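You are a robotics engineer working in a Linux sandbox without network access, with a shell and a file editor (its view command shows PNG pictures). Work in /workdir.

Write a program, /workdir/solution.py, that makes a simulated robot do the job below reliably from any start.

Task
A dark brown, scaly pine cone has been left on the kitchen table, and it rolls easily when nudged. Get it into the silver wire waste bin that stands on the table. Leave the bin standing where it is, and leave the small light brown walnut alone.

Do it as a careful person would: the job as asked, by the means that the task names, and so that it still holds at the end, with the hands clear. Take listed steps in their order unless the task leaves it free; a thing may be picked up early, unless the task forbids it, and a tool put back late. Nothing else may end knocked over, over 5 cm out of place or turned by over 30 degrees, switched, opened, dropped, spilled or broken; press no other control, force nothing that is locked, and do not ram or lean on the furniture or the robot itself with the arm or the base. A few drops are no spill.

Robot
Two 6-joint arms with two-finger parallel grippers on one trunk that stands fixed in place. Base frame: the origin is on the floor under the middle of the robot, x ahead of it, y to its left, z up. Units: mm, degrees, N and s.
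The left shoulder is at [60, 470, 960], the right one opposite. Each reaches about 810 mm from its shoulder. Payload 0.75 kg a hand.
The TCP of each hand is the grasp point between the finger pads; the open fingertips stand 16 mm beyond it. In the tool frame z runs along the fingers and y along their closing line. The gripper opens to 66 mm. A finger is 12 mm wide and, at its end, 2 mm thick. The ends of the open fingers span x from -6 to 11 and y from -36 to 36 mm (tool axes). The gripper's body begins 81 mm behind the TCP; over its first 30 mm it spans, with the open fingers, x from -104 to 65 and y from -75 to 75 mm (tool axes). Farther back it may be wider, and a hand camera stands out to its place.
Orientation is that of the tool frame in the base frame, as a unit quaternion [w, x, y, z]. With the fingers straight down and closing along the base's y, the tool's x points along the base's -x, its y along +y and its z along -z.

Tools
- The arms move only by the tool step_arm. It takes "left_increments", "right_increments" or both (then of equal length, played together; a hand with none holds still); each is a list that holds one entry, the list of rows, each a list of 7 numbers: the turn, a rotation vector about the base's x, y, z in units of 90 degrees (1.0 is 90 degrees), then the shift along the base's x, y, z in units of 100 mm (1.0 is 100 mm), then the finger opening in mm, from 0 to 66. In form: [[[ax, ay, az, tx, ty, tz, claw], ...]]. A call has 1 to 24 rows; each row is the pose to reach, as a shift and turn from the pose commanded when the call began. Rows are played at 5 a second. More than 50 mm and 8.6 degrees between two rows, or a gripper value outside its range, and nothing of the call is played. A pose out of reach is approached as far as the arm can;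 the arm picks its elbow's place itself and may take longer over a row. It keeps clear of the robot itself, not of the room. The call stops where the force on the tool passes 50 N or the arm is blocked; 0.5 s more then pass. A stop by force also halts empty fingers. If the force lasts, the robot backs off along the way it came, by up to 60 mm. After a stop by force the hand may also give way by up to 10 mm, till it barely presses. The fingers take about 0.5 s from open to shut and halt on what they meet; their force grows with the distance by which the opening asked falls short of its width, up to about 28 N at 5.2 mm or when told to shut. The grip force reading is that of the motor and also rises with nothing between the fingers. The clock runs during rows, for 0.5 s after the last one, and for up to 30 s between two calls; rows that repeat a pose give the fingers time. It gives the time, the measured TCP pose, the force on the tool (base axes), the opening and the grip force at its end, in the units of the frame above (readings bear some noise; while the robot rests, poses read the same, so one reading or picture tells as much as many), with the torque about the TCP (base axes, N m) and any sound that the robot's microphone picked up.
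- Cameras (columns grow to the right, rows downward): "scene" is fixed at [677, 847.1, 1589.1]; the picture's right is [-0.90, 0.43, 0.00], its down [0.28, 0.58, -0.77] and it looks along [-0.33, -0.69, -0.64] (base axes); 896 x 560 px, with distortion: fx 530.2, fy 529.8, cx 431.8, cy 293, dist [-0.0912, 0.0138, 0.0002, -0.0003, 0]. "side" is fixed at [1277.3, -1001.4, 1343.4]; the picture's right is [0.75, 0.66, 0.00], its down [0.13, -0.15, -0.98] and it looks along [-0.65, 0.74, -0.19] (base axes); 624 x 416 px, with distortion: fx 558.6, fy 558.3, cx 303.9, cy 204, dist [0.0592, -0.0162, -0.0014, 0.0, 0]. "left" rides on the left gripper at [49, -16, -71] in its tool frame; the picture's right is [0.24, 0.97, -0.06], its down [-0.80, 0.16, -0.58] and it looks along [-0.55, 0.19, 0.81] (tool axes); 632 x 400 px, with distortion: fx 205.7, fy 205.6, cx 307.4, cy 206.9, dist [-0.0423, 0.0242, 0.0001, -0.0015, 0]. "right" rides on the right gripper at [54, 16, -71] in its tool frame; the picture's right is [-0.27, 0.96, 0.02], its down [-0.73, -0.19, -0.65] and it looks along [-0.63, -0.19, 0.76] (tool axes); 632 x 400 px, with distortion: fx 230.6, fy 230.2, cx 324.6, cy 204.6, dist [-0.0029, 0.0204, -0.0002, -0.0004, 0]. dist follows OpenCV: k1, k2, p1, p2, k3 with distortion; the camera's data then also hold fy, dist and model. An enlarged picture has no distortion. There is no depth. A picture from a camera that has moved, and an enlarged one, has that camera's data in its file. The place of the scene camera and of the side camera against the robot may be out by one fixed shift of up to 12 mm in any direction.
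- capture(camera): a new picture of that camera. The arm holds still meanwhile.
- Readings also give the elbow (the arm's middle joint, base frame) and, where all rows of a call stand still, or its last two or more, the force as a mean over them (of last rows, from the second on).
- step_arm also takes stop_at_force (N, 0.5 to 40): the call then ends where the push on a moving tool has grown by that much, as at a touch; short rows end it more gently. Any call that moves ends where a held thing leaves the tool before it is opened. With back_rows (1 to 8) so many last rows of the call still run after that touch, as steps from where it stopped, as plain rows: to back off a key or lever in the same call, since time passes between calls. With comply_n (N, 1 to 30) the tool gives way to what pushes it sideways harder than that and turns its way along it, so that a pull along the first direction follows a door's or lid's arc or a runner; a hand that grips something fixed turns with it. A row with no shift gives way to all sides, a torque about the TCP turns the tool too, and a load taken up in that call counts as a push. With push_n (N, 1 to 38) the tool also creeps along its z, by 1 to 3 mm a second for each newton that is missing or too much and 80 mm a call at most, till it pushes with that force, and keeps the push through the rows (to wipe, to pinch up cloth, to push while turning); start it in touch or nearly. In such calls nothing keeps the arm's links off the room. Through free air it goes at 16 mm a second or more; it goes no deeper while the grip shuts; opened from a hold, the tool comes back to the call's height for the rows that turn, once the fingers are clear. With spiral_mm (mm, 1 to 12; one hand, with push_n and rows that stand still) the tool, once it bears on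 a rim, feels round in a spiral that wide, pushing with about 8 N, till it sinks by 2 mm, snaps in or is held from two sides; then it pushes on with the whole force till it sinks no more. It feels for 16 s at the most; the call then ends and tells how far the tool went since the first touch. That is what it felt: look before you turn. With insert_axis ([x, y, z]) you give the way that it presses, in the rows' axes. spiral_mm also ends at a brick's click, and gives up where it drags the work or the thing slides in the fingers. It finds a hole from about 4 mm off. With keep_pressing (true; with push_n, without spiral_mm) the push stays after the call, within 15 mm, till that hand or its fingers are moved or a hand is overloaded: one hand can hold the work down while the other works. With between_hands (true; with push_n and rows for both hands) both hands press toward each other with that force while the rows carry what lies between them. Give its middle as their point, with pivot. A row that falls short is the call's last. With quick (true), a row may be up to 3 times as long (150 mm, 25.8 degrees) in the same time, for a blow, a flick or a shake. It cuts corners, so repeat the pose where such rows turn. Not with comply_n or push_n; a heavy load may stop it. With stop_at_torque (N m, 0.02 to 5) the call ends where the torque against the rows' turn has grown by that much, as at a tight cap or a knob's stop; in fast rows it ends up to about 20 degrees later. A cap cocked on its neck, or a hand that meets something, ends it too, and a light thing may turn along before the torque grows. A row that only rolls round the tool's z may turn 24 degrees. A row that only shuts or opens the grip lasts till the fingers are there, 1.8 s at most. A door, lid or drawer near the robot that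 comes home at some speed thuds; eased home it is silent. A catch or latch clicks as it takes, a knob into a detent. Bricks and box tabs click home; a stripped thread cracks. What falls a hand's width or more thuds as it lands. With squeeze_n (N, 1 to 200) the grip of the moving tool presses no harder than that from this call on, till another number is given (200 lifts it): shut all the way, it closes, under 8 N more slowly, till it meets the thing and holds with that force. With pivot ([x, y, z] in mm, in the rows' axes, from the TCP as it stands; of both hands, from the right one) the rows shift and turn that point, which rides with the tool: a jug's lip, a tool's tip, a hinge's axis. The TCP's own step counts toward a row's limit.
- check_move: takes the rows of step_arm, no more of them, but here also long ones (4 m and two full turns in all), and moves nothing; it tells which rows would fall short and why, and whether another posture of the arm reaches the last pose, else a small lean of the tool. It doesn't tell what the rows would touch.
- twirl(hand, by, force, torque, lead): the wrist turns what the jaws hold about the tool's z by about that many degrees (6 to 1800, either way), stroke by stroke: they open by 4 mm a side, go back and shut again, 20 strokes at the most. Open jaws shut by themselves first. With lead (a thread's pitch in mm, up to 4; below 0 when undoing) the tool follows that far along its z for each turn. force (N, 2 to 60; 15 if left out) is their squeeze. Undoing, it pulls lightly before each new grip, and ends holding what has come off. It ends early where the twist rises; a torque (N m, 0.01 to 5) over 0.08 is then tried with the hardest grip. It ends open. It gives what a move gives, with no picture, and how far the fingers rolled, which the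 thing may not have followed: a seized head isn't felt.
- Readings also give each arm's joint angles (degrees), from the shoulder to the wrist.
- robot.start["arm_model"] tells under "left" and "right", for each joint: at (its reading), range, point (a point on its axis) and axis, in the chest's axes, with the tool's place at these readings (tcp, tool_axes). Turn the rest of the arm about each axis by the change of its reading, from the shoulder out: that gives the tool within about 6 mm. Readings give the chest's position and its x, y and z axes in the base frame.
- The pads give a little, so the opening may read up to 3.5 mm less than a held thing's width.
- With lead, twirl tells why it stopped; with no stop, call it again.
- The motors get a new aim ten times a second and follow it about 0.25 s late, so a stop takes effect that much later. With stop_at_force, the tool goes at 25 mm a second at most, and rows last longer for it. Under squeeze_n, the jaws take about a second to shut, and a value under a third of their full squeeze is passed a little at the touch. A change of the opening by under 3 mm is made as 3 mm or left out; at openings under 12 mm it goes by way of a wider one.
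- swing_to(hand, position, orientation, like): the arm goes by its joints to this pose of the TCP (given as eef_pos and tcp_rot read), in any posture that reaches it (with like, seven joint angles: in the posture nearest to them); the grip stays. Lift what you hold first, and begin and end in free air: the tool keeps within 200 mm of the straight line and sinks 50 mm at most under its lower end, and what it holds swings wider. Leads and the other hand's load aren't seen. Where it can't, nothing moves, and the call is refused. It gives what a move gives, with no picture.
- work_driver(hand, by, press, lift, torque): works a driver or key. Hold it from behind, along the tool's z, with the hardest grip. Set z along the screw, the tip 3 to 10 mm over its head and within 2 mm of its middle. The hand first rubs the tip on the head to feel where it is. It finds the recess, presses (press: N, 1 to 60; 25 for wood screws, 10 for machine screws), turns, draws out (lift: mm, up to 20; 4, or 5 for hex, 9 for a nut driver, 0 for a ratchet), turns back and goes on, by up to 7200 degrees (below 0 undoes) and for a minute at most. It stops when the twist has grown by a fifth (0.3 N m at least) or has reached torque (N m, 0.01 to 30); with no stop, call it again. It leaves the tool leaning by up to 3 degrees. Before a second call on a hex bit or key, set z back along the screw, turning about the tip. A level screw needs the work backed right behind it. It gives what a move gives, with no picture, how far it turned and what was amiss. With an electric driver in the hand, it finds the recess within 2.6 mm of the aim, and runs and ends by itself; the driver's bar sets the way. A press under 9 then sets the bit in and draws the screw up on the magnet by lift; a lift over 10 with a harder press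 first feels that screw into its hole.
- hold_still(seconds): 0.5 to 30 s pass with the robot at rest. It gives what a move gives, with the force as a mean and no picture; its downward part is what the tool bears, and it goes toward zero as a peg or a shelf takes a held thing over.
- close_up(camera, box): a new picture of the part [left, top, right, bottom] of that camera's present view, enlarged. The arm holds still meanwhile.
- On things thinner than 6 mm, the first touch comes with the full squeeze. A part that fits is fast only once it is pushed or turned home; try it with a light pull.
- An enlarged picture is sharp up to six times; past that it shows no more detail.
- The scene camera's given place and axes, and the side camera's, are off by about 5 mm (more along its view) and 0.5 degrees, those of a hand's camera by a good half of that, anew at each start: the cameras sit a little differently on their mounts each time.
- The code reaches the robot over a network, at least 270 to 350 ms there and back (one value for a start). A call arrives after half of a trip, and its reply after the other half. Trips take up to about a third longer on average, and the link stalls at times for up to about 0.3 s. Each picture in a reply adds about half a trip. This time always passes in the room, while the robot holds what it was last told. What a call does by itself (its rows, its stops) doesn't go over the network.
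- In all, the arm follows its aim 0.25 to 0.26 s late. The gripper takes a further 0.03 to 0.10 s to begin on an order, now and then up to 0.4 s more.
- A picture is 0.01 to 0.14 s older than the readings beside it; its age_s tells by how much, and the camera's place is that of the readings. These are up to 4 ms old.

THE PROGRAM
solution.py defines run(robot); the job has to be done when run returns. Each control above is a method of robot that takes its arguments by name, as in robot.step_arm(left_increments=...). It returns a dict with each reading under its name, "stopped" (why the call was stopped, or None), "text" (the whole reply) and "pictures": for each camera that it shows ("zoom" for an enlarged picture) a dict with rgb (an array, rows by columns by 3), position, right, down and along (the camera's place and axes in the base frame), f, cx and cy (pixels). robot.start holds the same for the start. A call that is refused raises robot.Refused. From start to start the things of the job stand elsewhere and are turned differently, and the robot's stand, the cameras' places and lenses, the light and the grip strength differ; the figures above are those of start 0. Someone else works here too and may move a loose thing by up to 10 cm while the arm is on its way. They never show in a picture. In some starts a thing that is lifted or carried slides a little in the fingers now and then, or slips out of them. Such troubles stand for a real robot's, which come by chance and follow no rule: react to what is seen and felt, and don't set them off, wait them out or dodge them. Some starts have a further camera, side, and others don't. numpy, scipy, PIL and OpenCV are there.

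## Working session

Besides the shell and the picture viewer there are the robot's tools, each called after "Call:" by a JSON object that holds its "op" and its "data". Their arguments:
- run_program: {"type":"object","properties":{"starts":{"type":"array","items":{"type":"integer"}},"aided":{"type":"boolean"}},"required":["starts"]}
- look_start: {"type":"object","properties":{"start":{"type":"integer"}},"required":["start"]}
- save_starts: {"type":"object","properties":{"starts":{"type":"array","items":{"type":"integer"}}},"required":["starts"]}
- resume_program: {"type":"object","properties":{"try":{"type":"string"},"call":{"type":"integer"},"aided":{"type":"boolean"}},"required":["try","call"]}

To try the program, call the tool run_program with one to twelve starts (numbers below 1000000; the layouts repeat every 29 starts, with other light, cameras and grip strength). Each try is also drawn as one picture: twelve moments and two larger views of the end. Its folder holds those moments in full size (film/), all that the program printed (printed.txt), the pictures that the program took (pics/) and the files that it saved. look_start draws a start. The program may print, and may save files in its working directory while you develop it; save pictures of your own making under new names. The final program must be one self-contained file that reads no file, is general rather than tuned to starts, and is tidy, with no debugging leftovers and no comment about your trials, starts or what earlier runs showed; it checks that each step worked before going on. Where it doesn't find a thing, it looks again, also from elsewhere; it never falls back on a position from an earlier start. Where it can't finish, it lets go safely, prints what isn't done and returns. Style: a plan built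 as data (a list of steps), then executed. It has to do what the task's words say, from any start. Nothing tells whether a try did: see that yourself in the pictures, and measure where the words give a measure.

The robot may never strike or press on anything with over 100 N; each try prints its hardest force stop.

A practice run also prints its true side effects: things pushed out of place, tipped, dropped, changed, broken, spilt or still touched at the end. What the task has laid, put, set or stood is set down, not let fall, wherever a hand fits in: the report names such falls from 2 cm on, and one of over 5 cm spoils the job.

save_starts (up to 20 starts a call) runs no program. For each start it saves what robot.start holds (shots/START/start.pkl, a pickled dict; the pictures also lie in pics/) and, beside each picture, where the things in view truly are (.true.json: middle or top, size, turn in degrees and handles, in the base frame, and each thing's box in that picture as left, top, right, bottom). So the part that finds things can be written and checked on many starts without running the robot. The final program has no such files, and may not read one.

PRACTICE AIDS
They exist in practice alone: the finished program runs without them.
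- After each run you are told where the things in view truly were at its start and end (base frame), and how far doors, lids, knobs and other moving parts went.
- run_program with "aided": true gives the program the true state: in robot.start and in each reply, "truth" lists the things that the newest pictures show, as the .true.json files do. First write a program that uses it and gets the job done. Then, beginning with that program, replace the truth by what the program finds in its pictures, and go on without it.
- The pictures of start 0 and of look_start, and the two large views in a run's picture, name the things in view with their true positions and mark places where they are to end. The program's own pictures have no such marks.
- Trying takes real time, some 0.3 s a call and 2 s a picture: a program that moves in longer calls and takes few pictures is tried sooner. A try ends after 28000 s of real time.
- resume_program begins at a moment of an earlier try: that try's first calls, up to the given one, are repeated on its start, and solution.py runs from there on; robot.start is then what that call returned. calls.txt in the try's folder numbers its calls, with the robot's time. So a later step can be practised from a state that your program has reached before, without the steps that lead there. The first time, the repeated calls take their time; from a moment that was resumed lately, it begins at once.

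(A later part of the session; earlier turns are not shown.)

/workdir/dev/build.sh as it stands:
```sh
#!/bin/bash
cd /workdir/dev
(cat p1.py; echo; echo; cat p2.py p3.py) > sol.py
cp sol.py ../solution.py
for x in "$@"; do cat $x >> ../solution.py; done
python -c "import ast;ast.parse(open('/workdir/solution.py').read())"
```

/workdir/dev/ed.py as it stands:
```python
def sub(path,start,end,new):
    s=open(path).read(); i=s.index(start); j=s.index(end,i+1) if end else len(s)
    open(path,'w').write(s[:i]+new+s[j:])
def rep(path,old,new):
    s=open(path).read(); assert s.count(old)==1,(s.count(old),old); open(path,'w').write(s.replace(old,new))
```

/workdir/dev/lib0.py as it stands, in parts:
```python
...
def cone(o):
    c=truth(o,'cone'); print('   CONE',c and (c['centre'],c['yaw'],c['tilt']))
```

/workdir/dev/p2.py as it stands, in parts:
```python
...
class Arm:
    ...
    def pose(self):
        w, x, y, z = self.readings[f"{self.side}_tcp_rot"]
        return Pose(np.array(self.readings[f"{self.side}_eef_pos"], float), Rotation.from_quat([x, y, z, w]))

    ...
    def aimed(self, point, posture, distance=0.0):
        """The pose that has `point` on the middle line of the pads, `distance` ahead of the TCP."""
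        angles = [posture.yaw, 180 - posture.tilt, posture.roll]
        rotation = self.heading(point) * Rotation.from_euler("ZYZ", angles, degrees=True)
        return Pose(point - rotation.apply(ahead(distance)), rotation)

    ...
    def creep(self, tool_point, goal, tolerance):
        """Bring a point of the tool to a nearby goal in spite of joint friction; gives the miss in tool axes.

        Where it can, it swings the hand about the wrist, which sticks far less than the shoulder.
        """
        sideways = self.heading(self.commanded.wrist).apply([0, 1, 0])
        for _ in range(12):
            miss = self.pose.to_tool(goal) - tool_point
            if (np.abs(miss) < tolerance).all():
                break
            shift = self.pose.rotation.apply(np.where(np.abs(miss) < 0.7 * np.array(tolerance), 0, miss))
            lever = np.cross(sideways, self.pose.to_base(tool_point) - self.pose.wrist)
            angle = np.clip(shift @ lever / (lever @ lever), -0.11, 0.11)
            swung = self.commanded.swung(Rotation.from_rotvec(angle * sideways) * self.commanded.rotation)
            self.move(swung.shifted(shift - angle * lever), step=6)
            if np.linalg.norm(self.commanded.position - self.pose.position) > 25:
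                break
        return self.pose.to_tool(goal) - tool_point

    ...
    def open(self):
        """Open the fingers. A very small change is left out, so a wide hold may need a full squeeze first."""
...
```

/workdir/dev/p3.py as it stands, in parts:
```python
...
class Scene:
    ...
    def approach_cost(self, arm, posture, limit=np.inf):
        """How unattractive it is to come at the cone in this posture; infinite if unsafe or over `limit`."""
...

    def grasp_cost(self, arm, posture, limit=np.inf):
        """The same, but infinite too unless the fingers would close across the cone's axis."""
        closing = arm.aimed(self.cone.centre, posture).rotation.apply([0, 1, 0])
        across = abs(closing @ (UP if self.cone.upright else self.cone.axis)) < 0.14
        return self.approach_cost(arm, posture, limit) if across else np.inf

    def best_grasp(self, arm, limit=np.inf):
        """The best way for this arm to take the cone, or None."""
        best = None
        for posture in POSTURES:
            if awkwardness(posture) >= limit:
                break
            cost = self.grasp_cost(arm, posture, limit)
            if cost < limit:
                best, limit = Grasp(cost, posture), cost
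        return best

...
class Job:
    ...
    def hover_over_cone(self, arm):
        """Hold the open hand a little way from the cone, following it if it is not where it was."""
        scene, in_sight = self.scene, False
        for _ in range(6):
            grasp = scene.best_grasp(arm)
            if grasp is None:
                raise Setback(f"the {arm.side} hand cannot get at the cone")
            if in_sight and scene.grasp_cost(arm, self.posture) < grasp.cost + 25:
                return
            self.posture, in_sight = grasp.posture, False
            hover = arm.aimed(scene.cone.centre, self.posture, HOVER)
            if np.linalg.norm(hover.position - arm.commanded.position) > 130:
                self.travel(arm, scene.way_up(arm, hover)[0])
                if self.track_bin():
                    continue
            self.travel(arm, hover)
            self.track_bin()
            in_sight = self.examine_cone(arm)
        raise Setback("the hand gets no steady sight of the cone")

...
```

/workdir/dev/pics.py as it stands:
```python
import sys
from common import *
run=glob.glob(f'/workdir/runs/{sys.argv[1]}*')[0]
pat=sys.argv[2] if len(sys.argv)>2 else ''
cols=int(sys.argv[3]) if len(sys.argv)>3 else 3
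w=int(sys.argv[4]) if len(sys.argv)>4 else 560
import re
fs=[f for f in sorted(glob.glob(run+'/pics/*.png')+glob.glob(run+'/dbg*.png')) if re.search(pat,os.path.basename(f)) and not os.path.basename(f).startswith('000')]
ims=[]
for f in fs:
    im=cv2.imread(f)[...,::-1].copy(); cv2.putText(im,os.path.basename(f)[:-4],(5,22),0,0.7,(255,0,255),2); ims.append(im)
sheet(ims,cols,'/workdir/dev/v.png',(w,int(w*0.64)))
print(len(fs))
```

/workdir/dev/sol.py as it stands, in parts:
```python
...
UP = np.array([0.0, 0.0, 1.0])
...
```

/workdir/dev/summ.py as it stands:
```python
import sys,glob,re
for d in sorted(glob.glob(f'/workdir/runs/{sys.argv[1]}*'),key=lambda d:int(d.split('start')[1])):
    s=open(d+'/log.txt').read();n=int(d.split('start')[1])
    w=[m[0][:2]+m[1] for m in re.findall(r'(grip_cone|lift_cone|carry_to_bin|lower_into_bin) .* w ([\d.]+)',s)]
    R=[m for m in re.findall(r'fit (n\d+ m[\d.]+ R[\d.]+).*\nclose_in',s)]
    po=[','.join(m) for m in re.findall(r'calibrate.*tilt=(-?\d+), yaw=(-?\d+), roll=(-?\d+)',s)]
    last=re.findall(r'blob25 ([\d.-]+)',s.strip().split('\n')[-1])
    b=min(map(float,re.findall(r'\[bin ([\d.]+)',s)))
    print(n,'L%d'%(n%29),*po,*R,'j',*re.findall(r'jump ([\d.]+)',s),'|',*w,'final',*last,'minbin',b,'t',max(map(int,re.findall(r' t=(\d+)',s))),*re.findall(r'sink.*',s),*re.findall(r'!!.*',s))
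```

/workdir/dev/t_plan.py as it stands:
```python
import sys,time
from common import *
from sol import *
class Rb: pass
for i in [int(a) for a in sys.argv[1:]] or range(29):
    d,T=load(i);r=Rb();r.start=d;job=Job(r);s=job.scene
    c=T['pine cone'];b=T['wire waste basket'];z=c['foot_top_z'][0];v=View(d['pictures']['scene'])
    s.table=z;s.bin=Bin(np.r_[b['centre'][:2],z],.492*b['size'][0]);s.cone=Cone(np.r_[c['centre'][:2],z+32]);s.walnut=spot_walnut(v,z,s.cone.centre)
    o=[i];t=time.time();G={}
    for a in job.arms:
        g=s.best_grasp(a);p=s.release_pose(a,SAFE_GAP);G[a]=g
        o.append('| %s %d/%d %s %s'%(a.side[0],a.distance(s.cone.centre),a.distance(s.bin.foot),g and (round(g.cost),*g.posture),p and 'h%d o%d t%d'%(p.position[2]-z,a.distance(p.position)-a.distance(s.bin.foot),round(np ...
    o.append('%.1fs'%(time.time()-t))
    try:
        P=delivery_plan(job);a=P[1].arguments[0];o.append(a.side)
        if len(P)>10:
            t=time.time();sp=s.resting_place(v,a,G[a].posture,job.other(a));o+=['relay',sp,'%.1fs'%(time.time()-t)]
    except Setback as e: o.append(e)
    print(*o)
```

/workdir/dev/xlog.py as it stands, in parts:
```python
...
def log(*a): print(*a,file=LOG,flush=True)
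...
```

```bash
cd /workdir/dev && grep -B5 -e '^!! straddle' -e '^straddle' ../runs/024*/log.txt | cut -c1-140; cat xplay.py; grep -n -E '^[0-9]+ 1(5[89]|6|7)[0-9.]* s' ../runs/024*/calls.txt | tr '\n' ';'
```

```text
close_in 0.2s left t=60 [514.1 -34.3 805.1] miss [-6.4 -0.8 -5.9] w 66.0 
   creep 2s [24.   0.  30.7] miss [1.2 0.4 3. ] tilt 56.8
   creep 3s [26.   0.  12.7] miss [ 2.6 -0.1 -0.9] tilt 58.5
   creep 3s [22.   0.  -4.3] miss [-1.3 -0.1 -0.1] tilt 57.2
   creep 4s [ 4.   0.  -4.3] miss [1.3 0.2 0.8] tilt 53.5
straddle_cone 0.0s left t=71 [549.6 -47.7 781.1] miss [-7.6  2.5 -5. ] w 66.0 
--
   creep 3s [ 4.  0. 42.] miss [-0.6  0.   0.8] tilt 20.0
   fit n48 m0.39 R29.3 sl1.11 [484.9  -0.  783.6] [-0.6  0.8 -0.3] [ 0.  -1.1 -0.4] jump 0.7
close_in 0.3s right t=159 [480.6 -11.7 825.5] miss [-4.  -1.2 -6. ] w 66.0 
   creep 3s [24.   0.  33.4] miss [ 0.7 -0.5  0.8] tilt 20.8
   creep 6s [26.   0.  15.4] miss [-3.  -6.1 -8. ] tilt 20.7
!! straddle_cone Setback('the fingers did not get round the cone')
--
close_in 0.2s left t=233 [478.7   3.6 825.3] miss [-7.9  0.3 -2.7] w 65.8 
   creep 3s [24.   0.  32.8] miss [-0.8 -0.4  0. ] tilt 30.1
   creep 12s [26.   0.  14.8] miss [ 0.6  0.5 -0.8] tilt 31.2
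   creep 2s [22.   0.  -2.2] miss [0.8 0.4 0.1] tilt 30.4
   creep 8s [ 4.   0.  -2.2] miss [0.2 0.4 1.4] tilt 25.6
straddle_cone 0.1s left t=258 [490.5  -9.  785.7] miss [-4.2 -7.7 -0.6] w 65.5 
_pl=Arm.play
def _st(self,r,tag):
    H=self.heading(self.commanded.position).inv();p=np.array(r[self.side+'_eef_pos'])
    log('      %s t=%.1f'%(tag,r['time']),'cmd r%.1f z%.1f'%(self.distance(self.commanded.position),self.commanded.position[2]),'miss',H.apply(p-self.commanded.position),'q',np.array(r[self.side+'_joint angles']),'F',np.array(r[self.side+'_force']))
def _play(self,poses,**k):
    r=_pl(self,poses,**k);_st(self,self.readings,'play%d'%len(poses))
    t=self.readings['text'].split('time:')[0].strip()
    if t not in _seen: _seen.add(t);log('      TEXT',t[:400])
    return r
_seen=set()
Arm.play=_play
_lk=Arm.look
def _look(self):
    _st(self,self.robot.hold_still(seconds=0.5),'hold');return _lk(self)
Arm.look=_look
def run(robot):
    job=Job(robot);execute(job,survey_plan);execute(job,lambda j:delivery_plan(j)[:4])
84:84 158.7 s hold_still;85:85 159.1 s capture;86:86 160.9 s step_arm;87:87 162.0 s step_arm;88:88 163.6 s step_arm;89:89 164.7 s step_arm;90:90 165.7 s step_arm;91:91 166.8 s step_arm;92:92 168.1 s step_arm;93:93 169.6 s step_arm;94:94 173.0 s step_arm;95:95 177.7 s step_arm;96:96 178.1 s capture;
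```

```bash
cd /workdir/dev && cat > t_creep.py <<'E'
import glob,re,sys,numpy as np
n=0
for d in sorted(glob.glob('/workdir/runs/0*')):
    if d.split('/')[-1][:3]<sys.argv[1]: continue
    try: s=open(d+'/log.txt').read()
    except: continue
    po=''
    for l in s.split('\n'):
        m=re.search(r'hover_over.*Posture\((.*)\)',l)
        if m: po=m[1]
        if 'sink' in l: po='exit'
        m=re.search(r'creep (\d+)s \[(.*?)\] miss \[(.*?)\]',l)
        if m:
            n+=1;p=np.array(m[2].split(),float);e=np.array(m[3].split(),float)
            if p[2]<40 and (abs(e[1])>1.0 or np.linalg.norm(e)>5): print(d[-12:],po,l)
print(n)
E
python t_creep.py 014
```

```text
018_start117 exit    creep 6s [22.   0.  -1.4] miss [-6.3  0.6 -4. ] tilt 45.8
24_start2000 tilt=20, yaw=30, roll=-45    creep 6s [26.   0.  15.4] miss [-3.  -6.1 -8. ] tilt 20.7
256
```

```bash
cd /workdir/dev && python - <<'E'
from ed import *
rep('p2.py',"""            if np.linalg.norm(self.commanded.position - self.pose.position) > 25:
""","""            lag = self.commanded.position - self.pose.position
            if np.linalg.norm(lag - np.clip(lag[2], 0, 15) * UP) > 25:
""")
P='p3.py'
sub(P,"    def grasp_cost(self","    def best_grasp",'''    def slant(self, arm, posture):
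        """By how many degrees the fingers would close off the square to the cone's axis."""
        closing = arm.aimed(self.cone.centre, posture).rotation.apply([0, 1, 0])
        return np.degrees(np.arcsin(min(abs(closing @ (UP if self.cone.upright else self.cone.axis)), 1)))

''')
rep(P,"""            cost = self.grasp_cost(arm, posture, limit)
            if cost < limit:
""","""            if self.slant(arm, posture) < 8 and (cost := self.approach_cost(arm, posture, limit)) < limit:
""")
rep(P,"""            if in_sight and scene.grasp_cost(arm, self.posture) < grasp.cost + 25:
                return
""","""            if in_sight and scene.slant(arm, self.posture) < (8 if scene.cone.upright else 20):
                if scene.approach_cost(arm, self.posture) < grasp.cost + 25:
                    return
""")
E
grep -n grasp_cost p3.py; ./build.sh xlog.py xfault.py; python t_plan.py 1 4
```

```text
1 | l 723/501 None h192 o53 t45 | r 680/831 (35, 35, 0, 0) None 0.3s right relay [360.    60.   789.72] 0.4s
4 | l 596/451 (157, 35, 60, 0) h192 o52 t45 | r 491/693 (85, 10, 0, 45) h243 o39 t55 1.0s right
```

Call:
{"op": "run_program", "data": {"starts": [2001,2003,2004,2005,2008,2009,2010,2012,2013,2014,2016,2020], "aided": true}}

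```text
start 2001: the program ran to its end; ended at 327 s after 147 calls; force stops 0; side effects: none; picture: runs/025_start2001/film.png
truly, at the start (base frame, mm): pine cone middle [318.0, -115.0, 784.0], turned -110.0 degrees; wire waste basket middle [543.0, 330.0, 889.0], turned 165.0 degrees
truly, at the end (base frame, mm): pine cone middle [434.0, -57.0, 775.0], turned -11.0 degrees; wire waste basket middle [543.0, 330.0, 889.0], turned 165.0 degrees
Setback: the cone slipped out of the fingers.
Setback: the cone does not look as it did from farther away.
Setback: the cone does not look as it did from farther away.
Setback: the cone does not look as it did from farther away.
Setback: the cone does not look as it did from farther away.
Setback: the cone does not look as it did from farther away.
Not done: the pine cone has not been seen in the bin.

start 2003: the program ran to its end; ended at 198 s after 115 calls; force stops 0; side effects: none; picture: runs/025_start2003/film.png
truly, at the start (base frame, mm): pine cone middle [598.0, 260.0, 781.0], turned -116.0 degrees; wire waste basket middle [533.0, 1.0, 877.0], turned -144.0 degrees
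truly, at the end (base frame, mm): pine cone middle [544.0, 51.0, 772.0], turned 118.0 degrees; wire waste basket middle [533.0, 1.0, 877.0], turned -144.0 degrees; walnut middle [344.0, 338.0, 759.0], turned -134.0 degrees
Setback: the cone slipped out of the fingers.
Done: the pine cone lies in the bin.

start 2004: the program ran to its end; ended at 150 s after 73 calls; force stops 0; side effects: none; picture: runs/025_start2004/film.png
truly, at the start (base frame, mm): pine cone middle [334.0, -218.0, 788.0], turned 108.0 degrees; wire waste basket middle [601.0, 79.0, 881.0], turned 30.0 degrees
truly, at the end (base frame, mm): pine cone middle [622.0, 122.0, 783.0], turned -180.0 degrees; wire waste basket middle [600.0, 78.0, 881.0], turned 30.0 degrees
Setback: the cone slipped out of the fingers.
Done: the pine cone lies in the bin.

start 2005: the program ran to its end; ended at 120 s after 54 calls; force stops 0; side effects: none; picture: runs/025_start2005/film.png
truly, at the start (base frame, mm): pine cone middle [332.0, -61.0, 784.0], turned 8.0 degrees; wire waste basket middle [376.0, 147.0, 885.0], turned 75.0 degrees
truly, at the end (base frame, mm): pine cone middle [389.0, 4.0, 773.0], turned -88.0 degrees; wire waste basket middle [376.0, 147.0, 885.0], turned 75.0 degrees
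Setback: the cone slipped out of the fingers.
Setback: the right arm stopped: stopped in row 3 (right hand): the held thing left the tool; the commanded pose is now the measured one.
Setback: no hand can get at the cone.
Setback: no hand can get at the cone.
Setback: no hand can get at the cone.
Setback: no hand can get at the cone.
Not done: the pine cone has not been seen in the bin.

start 2008: the program ran to its end; ended at 172 s after 84 calls; force stops 0; side effects: none; picture: runs/025_start2008/film.png
truly, at the start (base frame, mm): pine cone middle [369.0, -295.0, 797.0], turned 112.0 degrees; wire waste basket middle [426.0, 50.0, 898.0], turned -111.0 degrees; walnut middle [390.0, -397.0, 774.0], turned 6.0 degrees
truly, at the end (base frame, mm): pine cone middle [397.0, 81.0, 788.0], turned 24.0 degrees; wire waste basket middle [426.0, 50.0, 898.0], turned -111.0 degrees; walnut middle [390.0, -397.0, 774.0], turned 6.0 degrees
Setback: the cone is no longer where it was.
Setback: the cone slipped out of the fingers.
solution.py:1152: RuntimeWarning: invalid value encountered in arccos
  log('   creep %.0fs'%(self.readings['time']-t),a[0],'miss',m,'tilt %.1f'%np.degrees(np.arccos(-self.pose.forward[2])));return m
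Done: the pine cone lies in the bin.

start 2009: the program ran to its end; ended at 190 s after 103 calls; force stops 0; side effects: none; picture: runs/025_start2009/film.png
truly, at the start (base frame, mm): pine cone middle [434.0, 83.0, 788.0], turned -57.0 degrees; wire waste basket middle [468.0, -339.0, 887.0], turned 38.0 degrees
truly, at the end (base frame, mm): pine cone middle [503.0, -331.0, 792.0], turned -95.0 degrees; wire waste basket middle [468.0, -339.0, 887.0], turned 38.0 degrees
Setback: the cone slipped out of the fingers.
Done: the pine cone lies in the bin.

start 2010: the program ran to its end; ended at 186 s after 88 calls; force stops 0; side effects: none; picture: runs/025_start2010/film.png
truly, at the start (base frame, mm): pine cone middle [423.0, -176.0, 793.0], turned -166.0 degrees; wire waste basket middle [422.0, 198.0, 890.0], turned 48.0 degrees; walnut middle [440.0, -371.0, 774.0], turned 1.0 degrees
truly, at the end (base frame, mm): pine cone middle [357.0, 203.0, 787.0], turned 174.0 degrees; wire waste basket middle [421.0, 197.0, 890.0], turned 48.0 degrees; walnut middle [440.0, -371.0, 774.0], turned 1.0 degrees
Setback: the left hand cannot get at the cone.
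Setback: the cone slipped out of the fingers.
Done: the pine cone lies in the bin.

start 2012: the program ran to its end; ended at 187 s after 105 calls; force stops 0; side effects: none; picture: runs/025_start2012/film.png
truly, at the start (base frame, mm): pine cone middle [644.0, -722.0, 796.0], turned 79.0 degrees; wire waste basket middle [370.0, -845.0, 897.0], turned 114.0 degrees
truly, at the end (base frame, mm): pine cone middle [329.0, -870.0, 793.0], turned 129.0 degrees; wire waste basket middle [370.0, -845.0, 897.0], turned 114.0 degrees
Setback: the cone slipped out of the fingers.
Done: the pine cone lies in the bin.

start 2013: the program ran to its end; ended at 103 s after 54 calls; force stops 0; side effects: none; picture: runs/025_start2013/film.png
truly, at the start (base frame, mm): pine cone middle [459.0, 181.0, 798.0], turned 94.0 degrees; wire waste basket middle [471.0, -70.0, 903.0], turned 160.0 degrees; walnut middle [462.0, 394.0, 775.0], turned 179.0 degrees
truly, at the end (base frame, mm): pine cone middle [468.0, -27.0, 791.0], turned -85.0 degrees; wire waste basket middle [471.0, -71.0, 903.0], turned 160.0 degrees; walnut middle [462.0, 394.0, 775.0], turned 179.0 degrees
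Done: the pine cone lies in the bin.

start 2014: the program ran to its end; ended at 327 s after 156 calls; force stops 0; side effects: none; picture: runs/025_start2014/film.png
truly, at the start (base frame, mm): pine cone middle [254.0, -41.0, 794.0], turned -117.0 degrees; wire waste basket middle [482.0, 344.0, 883.0], turned 92.0 degrees
truly, at the end (base frame, mm): pine cone middle [543.0, -34.0, 783.0], turned -98.0 degrees; wire waste basket middle [482.0, 344.0, 883.0], turned 92.0 degrees
Setback: the cone is no longer where it was.
Setback: the cone slipped out of the fingers.
Setback: the left hand cannot get at the cone.
Setback: the hand gets no steady sight of the cone.
Setback: the cone does not look as it did from farther away.
Setback: the left hand cannot get at the cone.
Not done: the pine cone has not been seen in the bin.

start 2016: the program ran to its end; ended at 157 s after 81 calls; force stops 0; side effects: none; picture: runs/025_start2016/film.png
truly, at the start (base frame, mm): pine cone middle [587.0, 134.0, 797.0], turned 34.0 degrees; wire waste basket middle [779.0, 465.0, 904.0], turned -10.0 degrees
truly, at the end (base frame, mm): pine cone middle [811.0, 510.0, 790.0], turned -31.0 degrees; wire waste basket middle [779.0, 465.0, 904.0], turned -10.0 degrees
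Setback: the cone slipped out of the fingers.
Done: the pine cone lies in the bin.

start 2020: the program ran to its end; ended at 202 s after 105 calls; force stops 0; side effects: none; picture: runs/025_start2020/film.png
truly, at the start (base frame, mm): pine cone middle [291.0, -329.0, 789.0], turned -54.0 degrees; wire waste basket middle [425.0, 133.0, 895.0], turned 78.0 degrees; walnut middle [378.0, -411.0, 771.0], turned 1.0 degrees
truly, at the end (base frame, mm): pine cone middle [461.0, 103.0, 785.0], turned -67.0 degrees; wire waste basket middle [425.0, 133.0, 895.0], turned 78.0 degrees; walnut middle [378.0, -411.0, 771.0], turned 1.0 degrees
Setback: the cone is no longer where it was.
Setback: the cone slipped out of the fingers.
Done: the pine cone lies in the bin.
```

```bash
cd /workdir/dev && python summ.py 025 | sed 's/ j [0-9. ]*|/ |/'
```

```text
2001 L0 15,0,0 n48 m0.35 R32.7 | gr61.2 final minbin 0.237 t 326 !! DROP [ 336.5 -109.4 1090. ] !! lift_cone Setback('the cone slipped out of the fingers') !! close_in Setback('the cone does not look as it did from farther away') !! close_in Setback('the cone does not look as it did from farther away') !! close_in Setback('the cone does not look as it did from farther away') !! close_in Setback('the cone does not look as it did from farther away') !! close_in Setback('the cone does not look as it did from farther away')
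2003 L2 5,0,0 0,0,0 n48 m0.52 R28.2 n48 m0.80 R27.9 | gr54.5 gr54.1 li52.8 ca52.8 lo52.8 final 0.74 0.70 minbin 0.233 t 197 !! DROP [ 608.2  252.  1087.2] !! lift_cone Setback('the cone slipped out of the fingers')
2004 L3 0,0,0 0,0,0 n41 m0.23 R32.3 n43 m0.29 R32.1 | gr57.0 gr56.6 li56.2 ca56.0 lo56.0 final 0.75 0.68 minbin 0.25 t 150 !! DROP [ 331.8 -225.4  818.7] !! lift_cone Setback('the cone slipped out of the fingers')
2005 L4 10,0,45 n48 m0.39 R31.6 | gr63.2 final minbin 0.205 t 91 !! DROP [325.3 -62.2 818.6] !! lift_cone Setback('the cone slipped out of the fingers') !! clear_hand Setback('the right arm stopped: stopped in row 3 (right hand): the held thing left the tool; the commanded pose is now the measured one')
2008 L7 0,0,0 0,0,0 n48 m0.41 R29.1 n32 m0.64 R29.4 | gr55.7 gr53.8 li53.8 ca53.8 lo53.8 final 0.69 0.71 minbin 0.199 t 171 !! hover_over_cone Setback('the cone is no longer where it was') !! DROP [ 363.7 -293.6  828.7] !! lift_cone Setback('the cone slipped out of the fingers')
2009 L8 30,0,0 40,0,0 n48 m0.43 R31.0 n35 m0.39 R31.0 | gr56.1 gr56.9 li55.2 ca55.2 lo55.2 final 0.68 0.71 minbin 0.256 t 189 !! DROP [ 437.3   98.5 1088. ] !! lift_cone Setback('the cone slipped out of the fingers')
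2010 L9 0,0,0 0,0,0 n48 m0.37 R29.1 n48 m0.54 R29.3 | gr51.5 li50.8 gr53.6 li53.6 ca53.3 lo52.7 final 0.98 minbin 0.155 t 186 !! hover_over_cone Setback('the left hand cannot get at the cone') !! DROP [ 447.9  -36.9 1100. ] !! carry_to_bin Setback('the cone slipped out of the fingers')
2012 L11 25,0,0 0,0,0 n48 m0.43 R33.4 n48 m0.50 R33.7 | gr61.2 gr59.5 li59.5 ca59.5 lo59.5 final 0.97 minbin 0.126 t 186 !! DROP [ 640.7 -731.1  810.4] !! lift_cone Setback('the cone slipped out of the fingers')
2013 L12 10,0,0 n48 m0.40 R31.0 | gr60.4 li51.4 ca50.3 lo50.3 final 0.66 0.64 minbin 0.211 t 102 !! DROP [455.9 181.8 824.7]
2014 L13 0,0,75 n48 m0.34 R33.9 | gr58.5 li58.5 final minbin 0.21 t 326 !! hover_over_cone Setback('the cone is no longer where it was') !! DROP [ 412.9   67.4 1088.8] !! carry_to_bin Setback('the cone slipped out of the fingers') !! hover_over_cone Setback('the left hand cannot get at the cone') !! hover_over_cone Setback('the hand gets no steady sight of the cone') !! close_in Setback('the cone does not look as it did from farther away') !! hover_over_cone Setback('the left hand cannot get at the cone')
2016 L15 20,0,0 10,0,0 n48 m0.36 R30.5 n48 m0.50 R30.4 | gr54.2 li54.2 gr56.4 li56.4 ca56.4 lo56.4 final 0.97 minbin 0.207 t 157 !! DROP [ 693.3  249.5 1156.4] !! carry_to_bin Setback('the cone slipped out of the fingers')
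2020 L19 0,0,0 0,0,0 n48 m0.41 R29.0 n48 m0.56 R28.8 | gr58.1 li57.4 gr55.1 li54.2 ca53.3 lo52.7 final 0.98 minbin 0.225 t 201 !! hover_over_cone Setback('the cone is no longer where it was') !! DROP [ 401.8 -156.7 1103.4] !! carry_to_bin Setback('the cone slipped out of the fingers')
```

```bash
cd /workdir/runs; for s in 2001 2014; do echo == $s; sed -n '/DROP/,$p' 025_start$s/log.txt | grep -v -e creep -e clear_hand -e find_bin | sed -E 's/ ?\[bin [0-9.]+\] track_bin.*//; s/wal .*Posture/P/' | grep -v '^ *$' | cut -c1-230 | head -32; done; cd ../dev; python pics.py 025_start2001 'left|right' 6 300
```

```text
== 2001
!! DROP [ 336.5 -109.4 1090. ]
!! lift_cone Setback('the cone slipped out of the fingers')
   open 65.8  
 [blob25 0.96]  [blob13 0.88] find_cone 0.0s cone [444.  -45.  775.7] [0. 0. 1.] P(tilt=15, yaw=0, roll=0)
 [blob25 0.95]  [blob13 0.72]  m1.48 m1.50 m1.59 m1.59 m1.59 m1.39 m1.39
 [blob25 0.96]  [blob13 0.43]  m1.33 m1.01 m1.23 m1.22 m1.56 m1.41 m1.40hover_over_cone 8.5s left t=110 [416.5  15.3 893.3] miss [ -7.4  -1.7 -20.1] w 65.8  cone [434.  -59.  775.7] [-0.1 -0.   1. ] P(tilt=25, yaw=-30, roll=0)
   fit n48 m1.30 R34.8 sl1.10 [439.  -50.9 765.9] [-0.1 -0.1  1. ] [-5.8  4.1 -4.5] jump 13.7
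!! close_in Setback('the cone does not look as it did from farther away')
 [blob25 0.95]  [blob13 0.92] find_cone 0.0s cone [434.  -59.  775.7] [-0.1 -0.   1. ] P(tilt=25, yaw=-30, roll=0)
 [blob25 0.99]  [blob13 0.67]  m1.63 m1.43 m1.45 m1.43 m1.18 m1.12 m1.12
 [blob25 0.94]  [blob13 0.62]  m1.42 m1.23 m1.55 m1.54 m1.58 m1.37 m1.37
 [blob25 0.96]  [blob13 0.76]  m1.53 m1.32 m1.55 m1.56 m1.47 m1.38 m1.38
 [blob25 0.98]  [blob13 0.44]  m1.31 m1.00 m1.29 m1.29 m1.31 m1.41 m1.40
 [blob25 0.97]  [blob13 0.32]  m1.33 m1.01 m1.22 m1.22 m1.68 m1.43 m1.42hover_over_cone 16.7s left t=173 [423.   11.7 900. ] miss [-5.  -0.8 -7.6] w 65.8  cone [437.  -67.  775.7] [-0.1 -0.   1. ] P(tilt=30, yaw=-30, roll=0)
   fit n39 m1.27 R39.2 sl0.99 [444.  -70.5 753.1] [-0.1 -0.   1. ] [-4.1  5.8 -4.2] jump 23.9
!! close_in Setback('the cone does not look as it did from farther away')
 [blob25 0.96]  [blob13 0.88] find_cone 0.0s cone [444.  -45.  775.7] [0. 0. 1.] P(tilt=30, yaw=-30, roll=0)
 [blob25 0.94]  [blob13 0.76]  m1.49 m1.32 m1.50 m1.60 m1.47 m1.36 m1.36
 [blob25 0.93]  [blob13 0.54]  m1.34 m1.02 m1.24 m1.22 m1.69 m1.44 m1.39hover_over_cone 8.4s left t=215 [420.4  15.9 895.2] miss [ -4.8  -2.1 -18.2] w 65.8  cone [433.  -59.  775.7] [-0.1 -0.   1. ] P(tilt=25, yaw=-30, roll=0)
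   fit n48 m1.29 R35.1 sl1.12 [439.  -52.8 763.6] [-0.1 -0.1  1. ] [-5.5  4.3 -3.8] jump 14.9
!! close_in Setback('the cone does not look as it did from farther away')
 [blob25 0.96]  [blob13 0.91] find_cone 0.0s cone [433.  -59.  775.7] [-0.1 -0.   1. ] P(tilt=25, yaw=-30, roll=0)
 [blob25 1.00]  [blob13 0.64]  m1.58 m1.41 m1.51 m1.42 m1.27 m1.15 m1.05
 [blob25 0.94]  [blob13 0.65]  m1.41 m1.23 m1.46 m1.54 m1.57 m1.37 m1.37
 [blob25 1.00]  [blob13 0.61]  m1.58 m1.32 m1.57 m1.56 m1.50 m1.36 m1.42
 [blob25 0.96]  [blob13 0.49]  m1.34 m1.02 m1.32 m1.33 m1.33 m1.43 m1.41hover_over_cone 14.6s left t=271 [419.1  11.8 910.8] miss [-3.3 -0.5 -2.6] w 65.8  cone [429.  -60.  775.7] [-0.1 -0.1  1. ] P(tilt=25, yaw=-30, roll=0)
   fit n48 m1.31 R37.5 sl1.14 [441.2 -60.9 752. ] [-0.1 -0.1  1. ] [-5.7  5.7 -3.5] jump 26.7
!! close_in Setback('the cone does not look as it did from farther away')
 [blob25 0.96]  [blob13 0.88] find_cone 0.0s cone [444.  -45.  775.7] [0. 0. 1.] P(tilt=25, yaw=-30, roll=0)
 [blob25 0.98]  [blob13 0.76]  m1.50 m1.27 m1.57 m1.56 m1.59 m1.33 m1.39
 [blob25 0.99]  [blob13 0.57]  m1.32 m1.01 m1.26 m1.24 m1.36 m1.40 m1.40hover_over_cone 8.6s left t=312 [419.9  12.8 899.3] miss [ -3.4  -0.6 -14.1] w 65.8  cone [434.  -59.  775.7] [-0.1 -0.   1. ] P(tilt=25, yaw=-30, roll=0)
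   fit n48 m1.30 R36.4 sl1.12 [440.2 -57.2 757.6] [-0.1 -0.1  1. ] [-5.9  5.2 -3.9] jump 19.3
== 2014
!! DROP [ 412.9   67.4 1088.8]
!! carry_to_bin Setback('the cone slipped out of the fingers')
   open 65.7  
 [blob25 0.92]  [blob13 1.00] find_cone 0.0s cone [540.  -39.  783.4] [0. 0. 1.] P(tilt=0, yaw=0, roll=75)
 [blob25 1.00]  [blob13 1.00]  m0.73 m0.29 m0.34 m0.71 m0.58 m0.32 m0.32
 [blob25 0.90]  [blob13 0.50]  m0.91 m0.30 m0.31 m0.50 m0.50 m0.84 m0.30
 [blob25 1.00]  [blob13 1.00]  m0.87 m0.33 m0.41 m0.57 m0.60 m0.36 m0.34
 [blob25 0.90]  [blob13 0.62]  m0.95 m0.29 m0.33 m0.46 m0.45 m0.91 m0.32!! hover_over_cone Setback('the left hand cannot get at the cone')
 [blob25 0.93]  [blob13 1.00] find_cone 0.0s cone [533.8 -33.3 783.4] [ 0.9  0.2 -0.4] P(tilt=50, yaw=30, roll=0)
 [blob25 1.00]  [blob13 0.81]  m0.63 m0.47 m0.52 m0.51 m1.01 m0.82 m0.48
 [blob25 1.00]  [blob13 0.21]  m0.74 m0.36 m0.52 m0.48 m1.04 m0.85 m0.37
 [blob25 1.00]  [blob13 1.00]  m0.51 m0.32 m0.34 m0.87 m0.90 m0.90 m0.34
 [blob25 1.00]  [blob13 0.44]  m0.67 m0.37 m0.34 m0.89 m0.60 m0.38 m0.37
 [blob25 1.00]  [blob13 0.23]  m0.74 m0.34 m0.50 m0.50 m1.01 m0.50 m0.35
 [blob25 1.00]  [blob13 1.00]  m0.48 m0.31 m0.32 m0.81 m0.96 m0.85 m0.29!! hover_over_cone Setback('the hand gets no steady sight of the cone')
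 [blob25 0.93]  [blob13 1.00] find_cone 0.0s cone [547.7 -35.6 783.4] [ 0.8 -0.4 -0.4] P(tilt=25, yaw=-30, roll=30)
 [blob25 1.00]  [blob13 0.44]  m0.70 m0.41 m0.44 m0.81 m0.89 m0.42 m0.39
 [blob25 1.00]  [blob13 0.97]  m0.81 m0.31 m0.94 m0.60 m0.94 m0.35 m0.31
 [blob25 1.00]  [blob13 1.00]  m0.79 m0.31 m0.35 m0.66 m0.60 m0.35 m0.32
 [blob25 0.89]  [blob13 0.62]  m0.94 m0.26 m0.30 m0.42 m0.41 m0.85 m0.27hover_over_cone 13.5s left t=284 [427.8   0.5 879.1] miss [-6.6 -0.7 -3.8] w 65.7  cone [534.3 -33.  783.4] [ 0.9 -0.1 -0.3] P(tilt=50, yaw=30, roll=0)
   fit n29 m0.89 R24.2 sl0.99 [479.2 -20.2 812.6] [ 1.  -0.1 -0.3] [ 0.1 -1.2  0.5] jump 63.6
!! close_in Setback('the cone does not look as it did from farther away')
 [blob25 0.91]  [blob13 1.00] find_cone 0.0s cone [534.3 -33.  783.4] [ 0.9 -0.1 -0.3] P(tilt=50, yaw=30, roll=0)
 [blob25 1.00]  [blob13 0.64]  m0.90 m0.35 m0.36 m0.60 m0.57 m0.91 m0.37!! hover_over_cone Setback('the left hand cannot get at the cone')
 [blob25 0.91]  [blob13 0.98] find_cone 0.0s cone [534.3 -31.7 783.4] [ 0.9  0.3 -0.4] P(tilt=45, yaw=30, roll=-15)
25
```

View /workdir/dev/v.png

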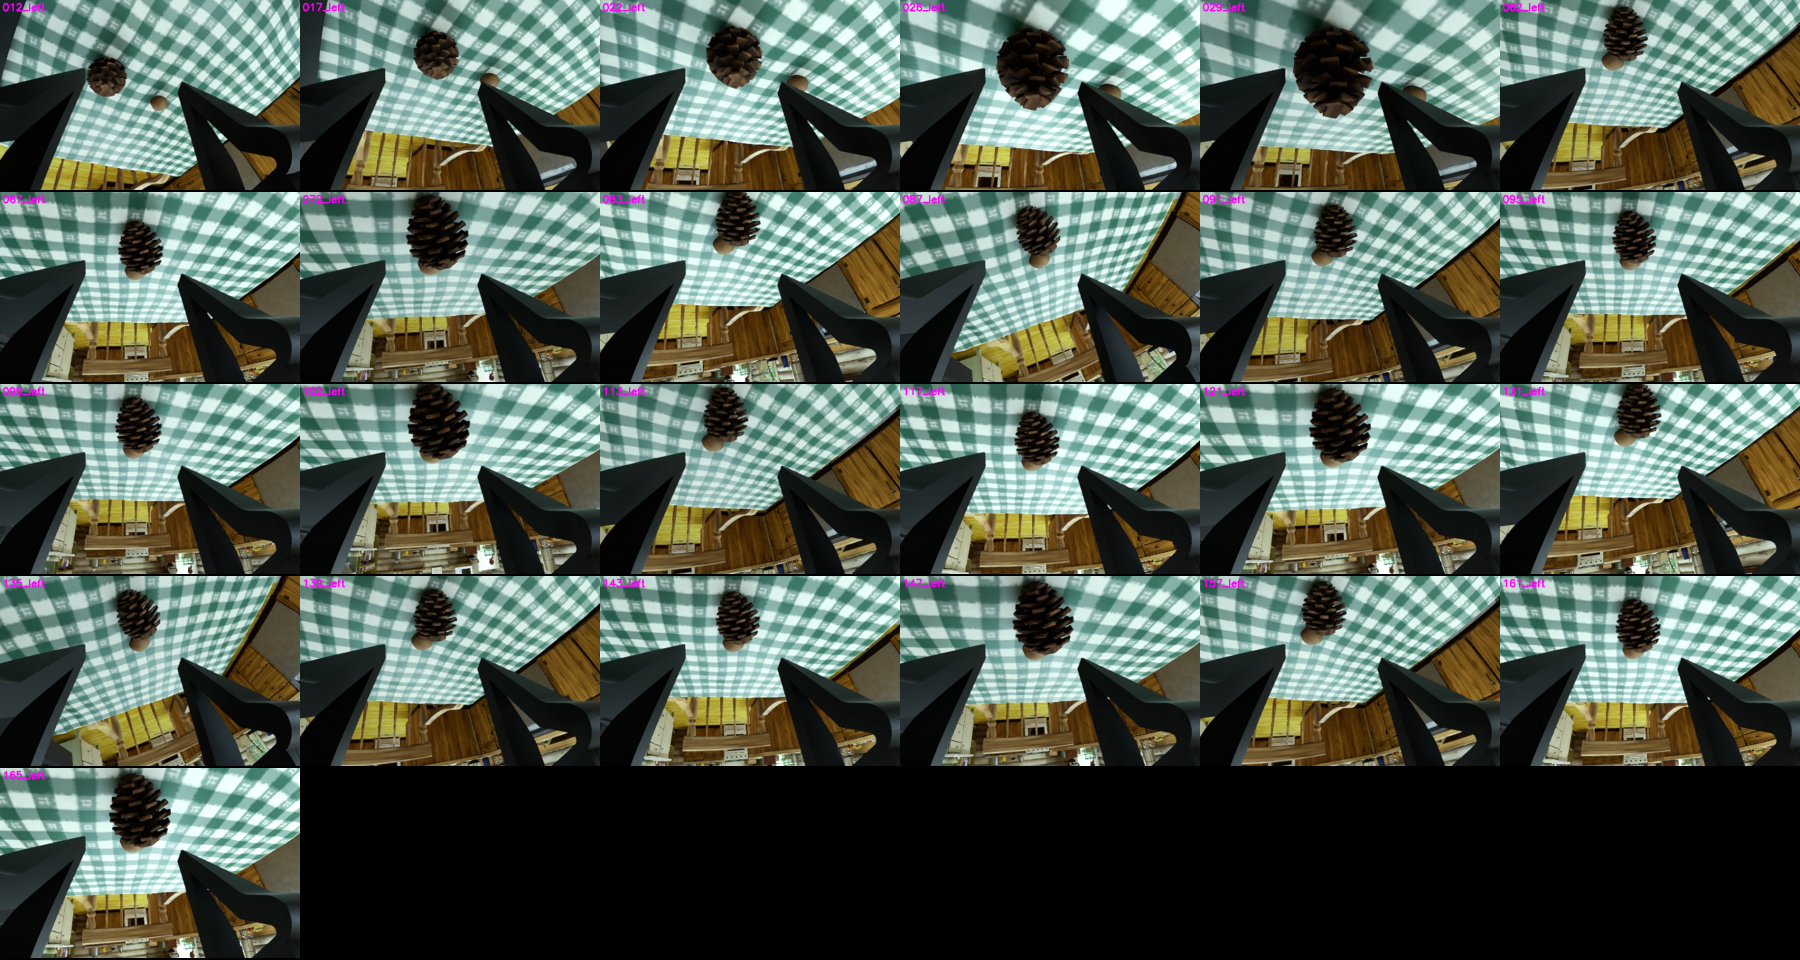

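```bash
cd /workdir/dev; python pics.py 025_start2014 '(0[6-9].|1..)_(left|right)' 6 300; sed -n '/DROP/,$p' ../runs/025_start2005/log.txt | cut -c1-200 | head -14; grep -B8 'no longer' ../runs/025_start{2008,2020}/log.txt | grep -e FAKE -e blob | cut -c30-250
```

```text
16
!! DROP [325.3 -62.2 818.6]
!! lift_cone Setback('the cone slipped out of the fingers')
clear_hand 0.0s left t=3 [ 337.8  470.4 1190.4] miss [3.8 0.4 0.4] w 66.0 
   CUT stopped in row 3 (right hand): the held thing left the tool; the commanded pose is now the measured one "time: 82.7\nleft_eef_pos: [337.3, 470.5, 1189.8]\nleft_tcp_rot: [-0.008, -0.001, 1.0, -0
    from [331.9 -55.1 842. ] [ 57.8 169.2  45.2] [57.0, 30.1, 0.0, 91.6, -0.2, 48.2, 44.3] 
      [332.3 -54.5 862.5] [ 57.6 166.8  45. ] 
      [332.6 -54.  883.3] [ 57.5 164.5  44.8] 
      [332.9 -53.5 904.4] [ 57.4 162.2  44.7] 
      [333.2 -53.1 925.8] [ 57.3 159.9  44.7] 
      [333.4 -52.9 947.6] [ 57.2 157.6  44.6] 
      [333.5 -52.7 969.6] [ 57.2 155.3  44.5] 
      [333.5 -52.6 991.9] [ 57.1 153.   44.5] 
      [ 333.5  -52.7 1014.5] [ 57.1 150.7  44.5] 
      [ 333.4  -52.9 1037.4] [ 57.1 148.4  44.4] 
- [blob25 0.95]  [blob13 0.99] find_cone 0.0s cone [ 376. -304.  782.] [0. 0. 1.] wal [ 398.5 -406.5  766. ] None
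-FAKE [ 470.8 -310.5  782. ] [502.8  75.4 750. ]
: [blob25 0.00] !! hover_over_cone Setback('the cone is no longer where it was')
- [blob25 0.95]  [blob13 0.99] find_cone 0.0s cone [ 300. -315.  782.] [0. 0. 1.] wal [ 387.5 -400.   766. ] None
-FAKE [ 394.8 -321.2  782. ] [501.6 175.8 750. ]
: [blob25 0.30] !! hover_over_cone Setback('the cone is no longer where it was')
```

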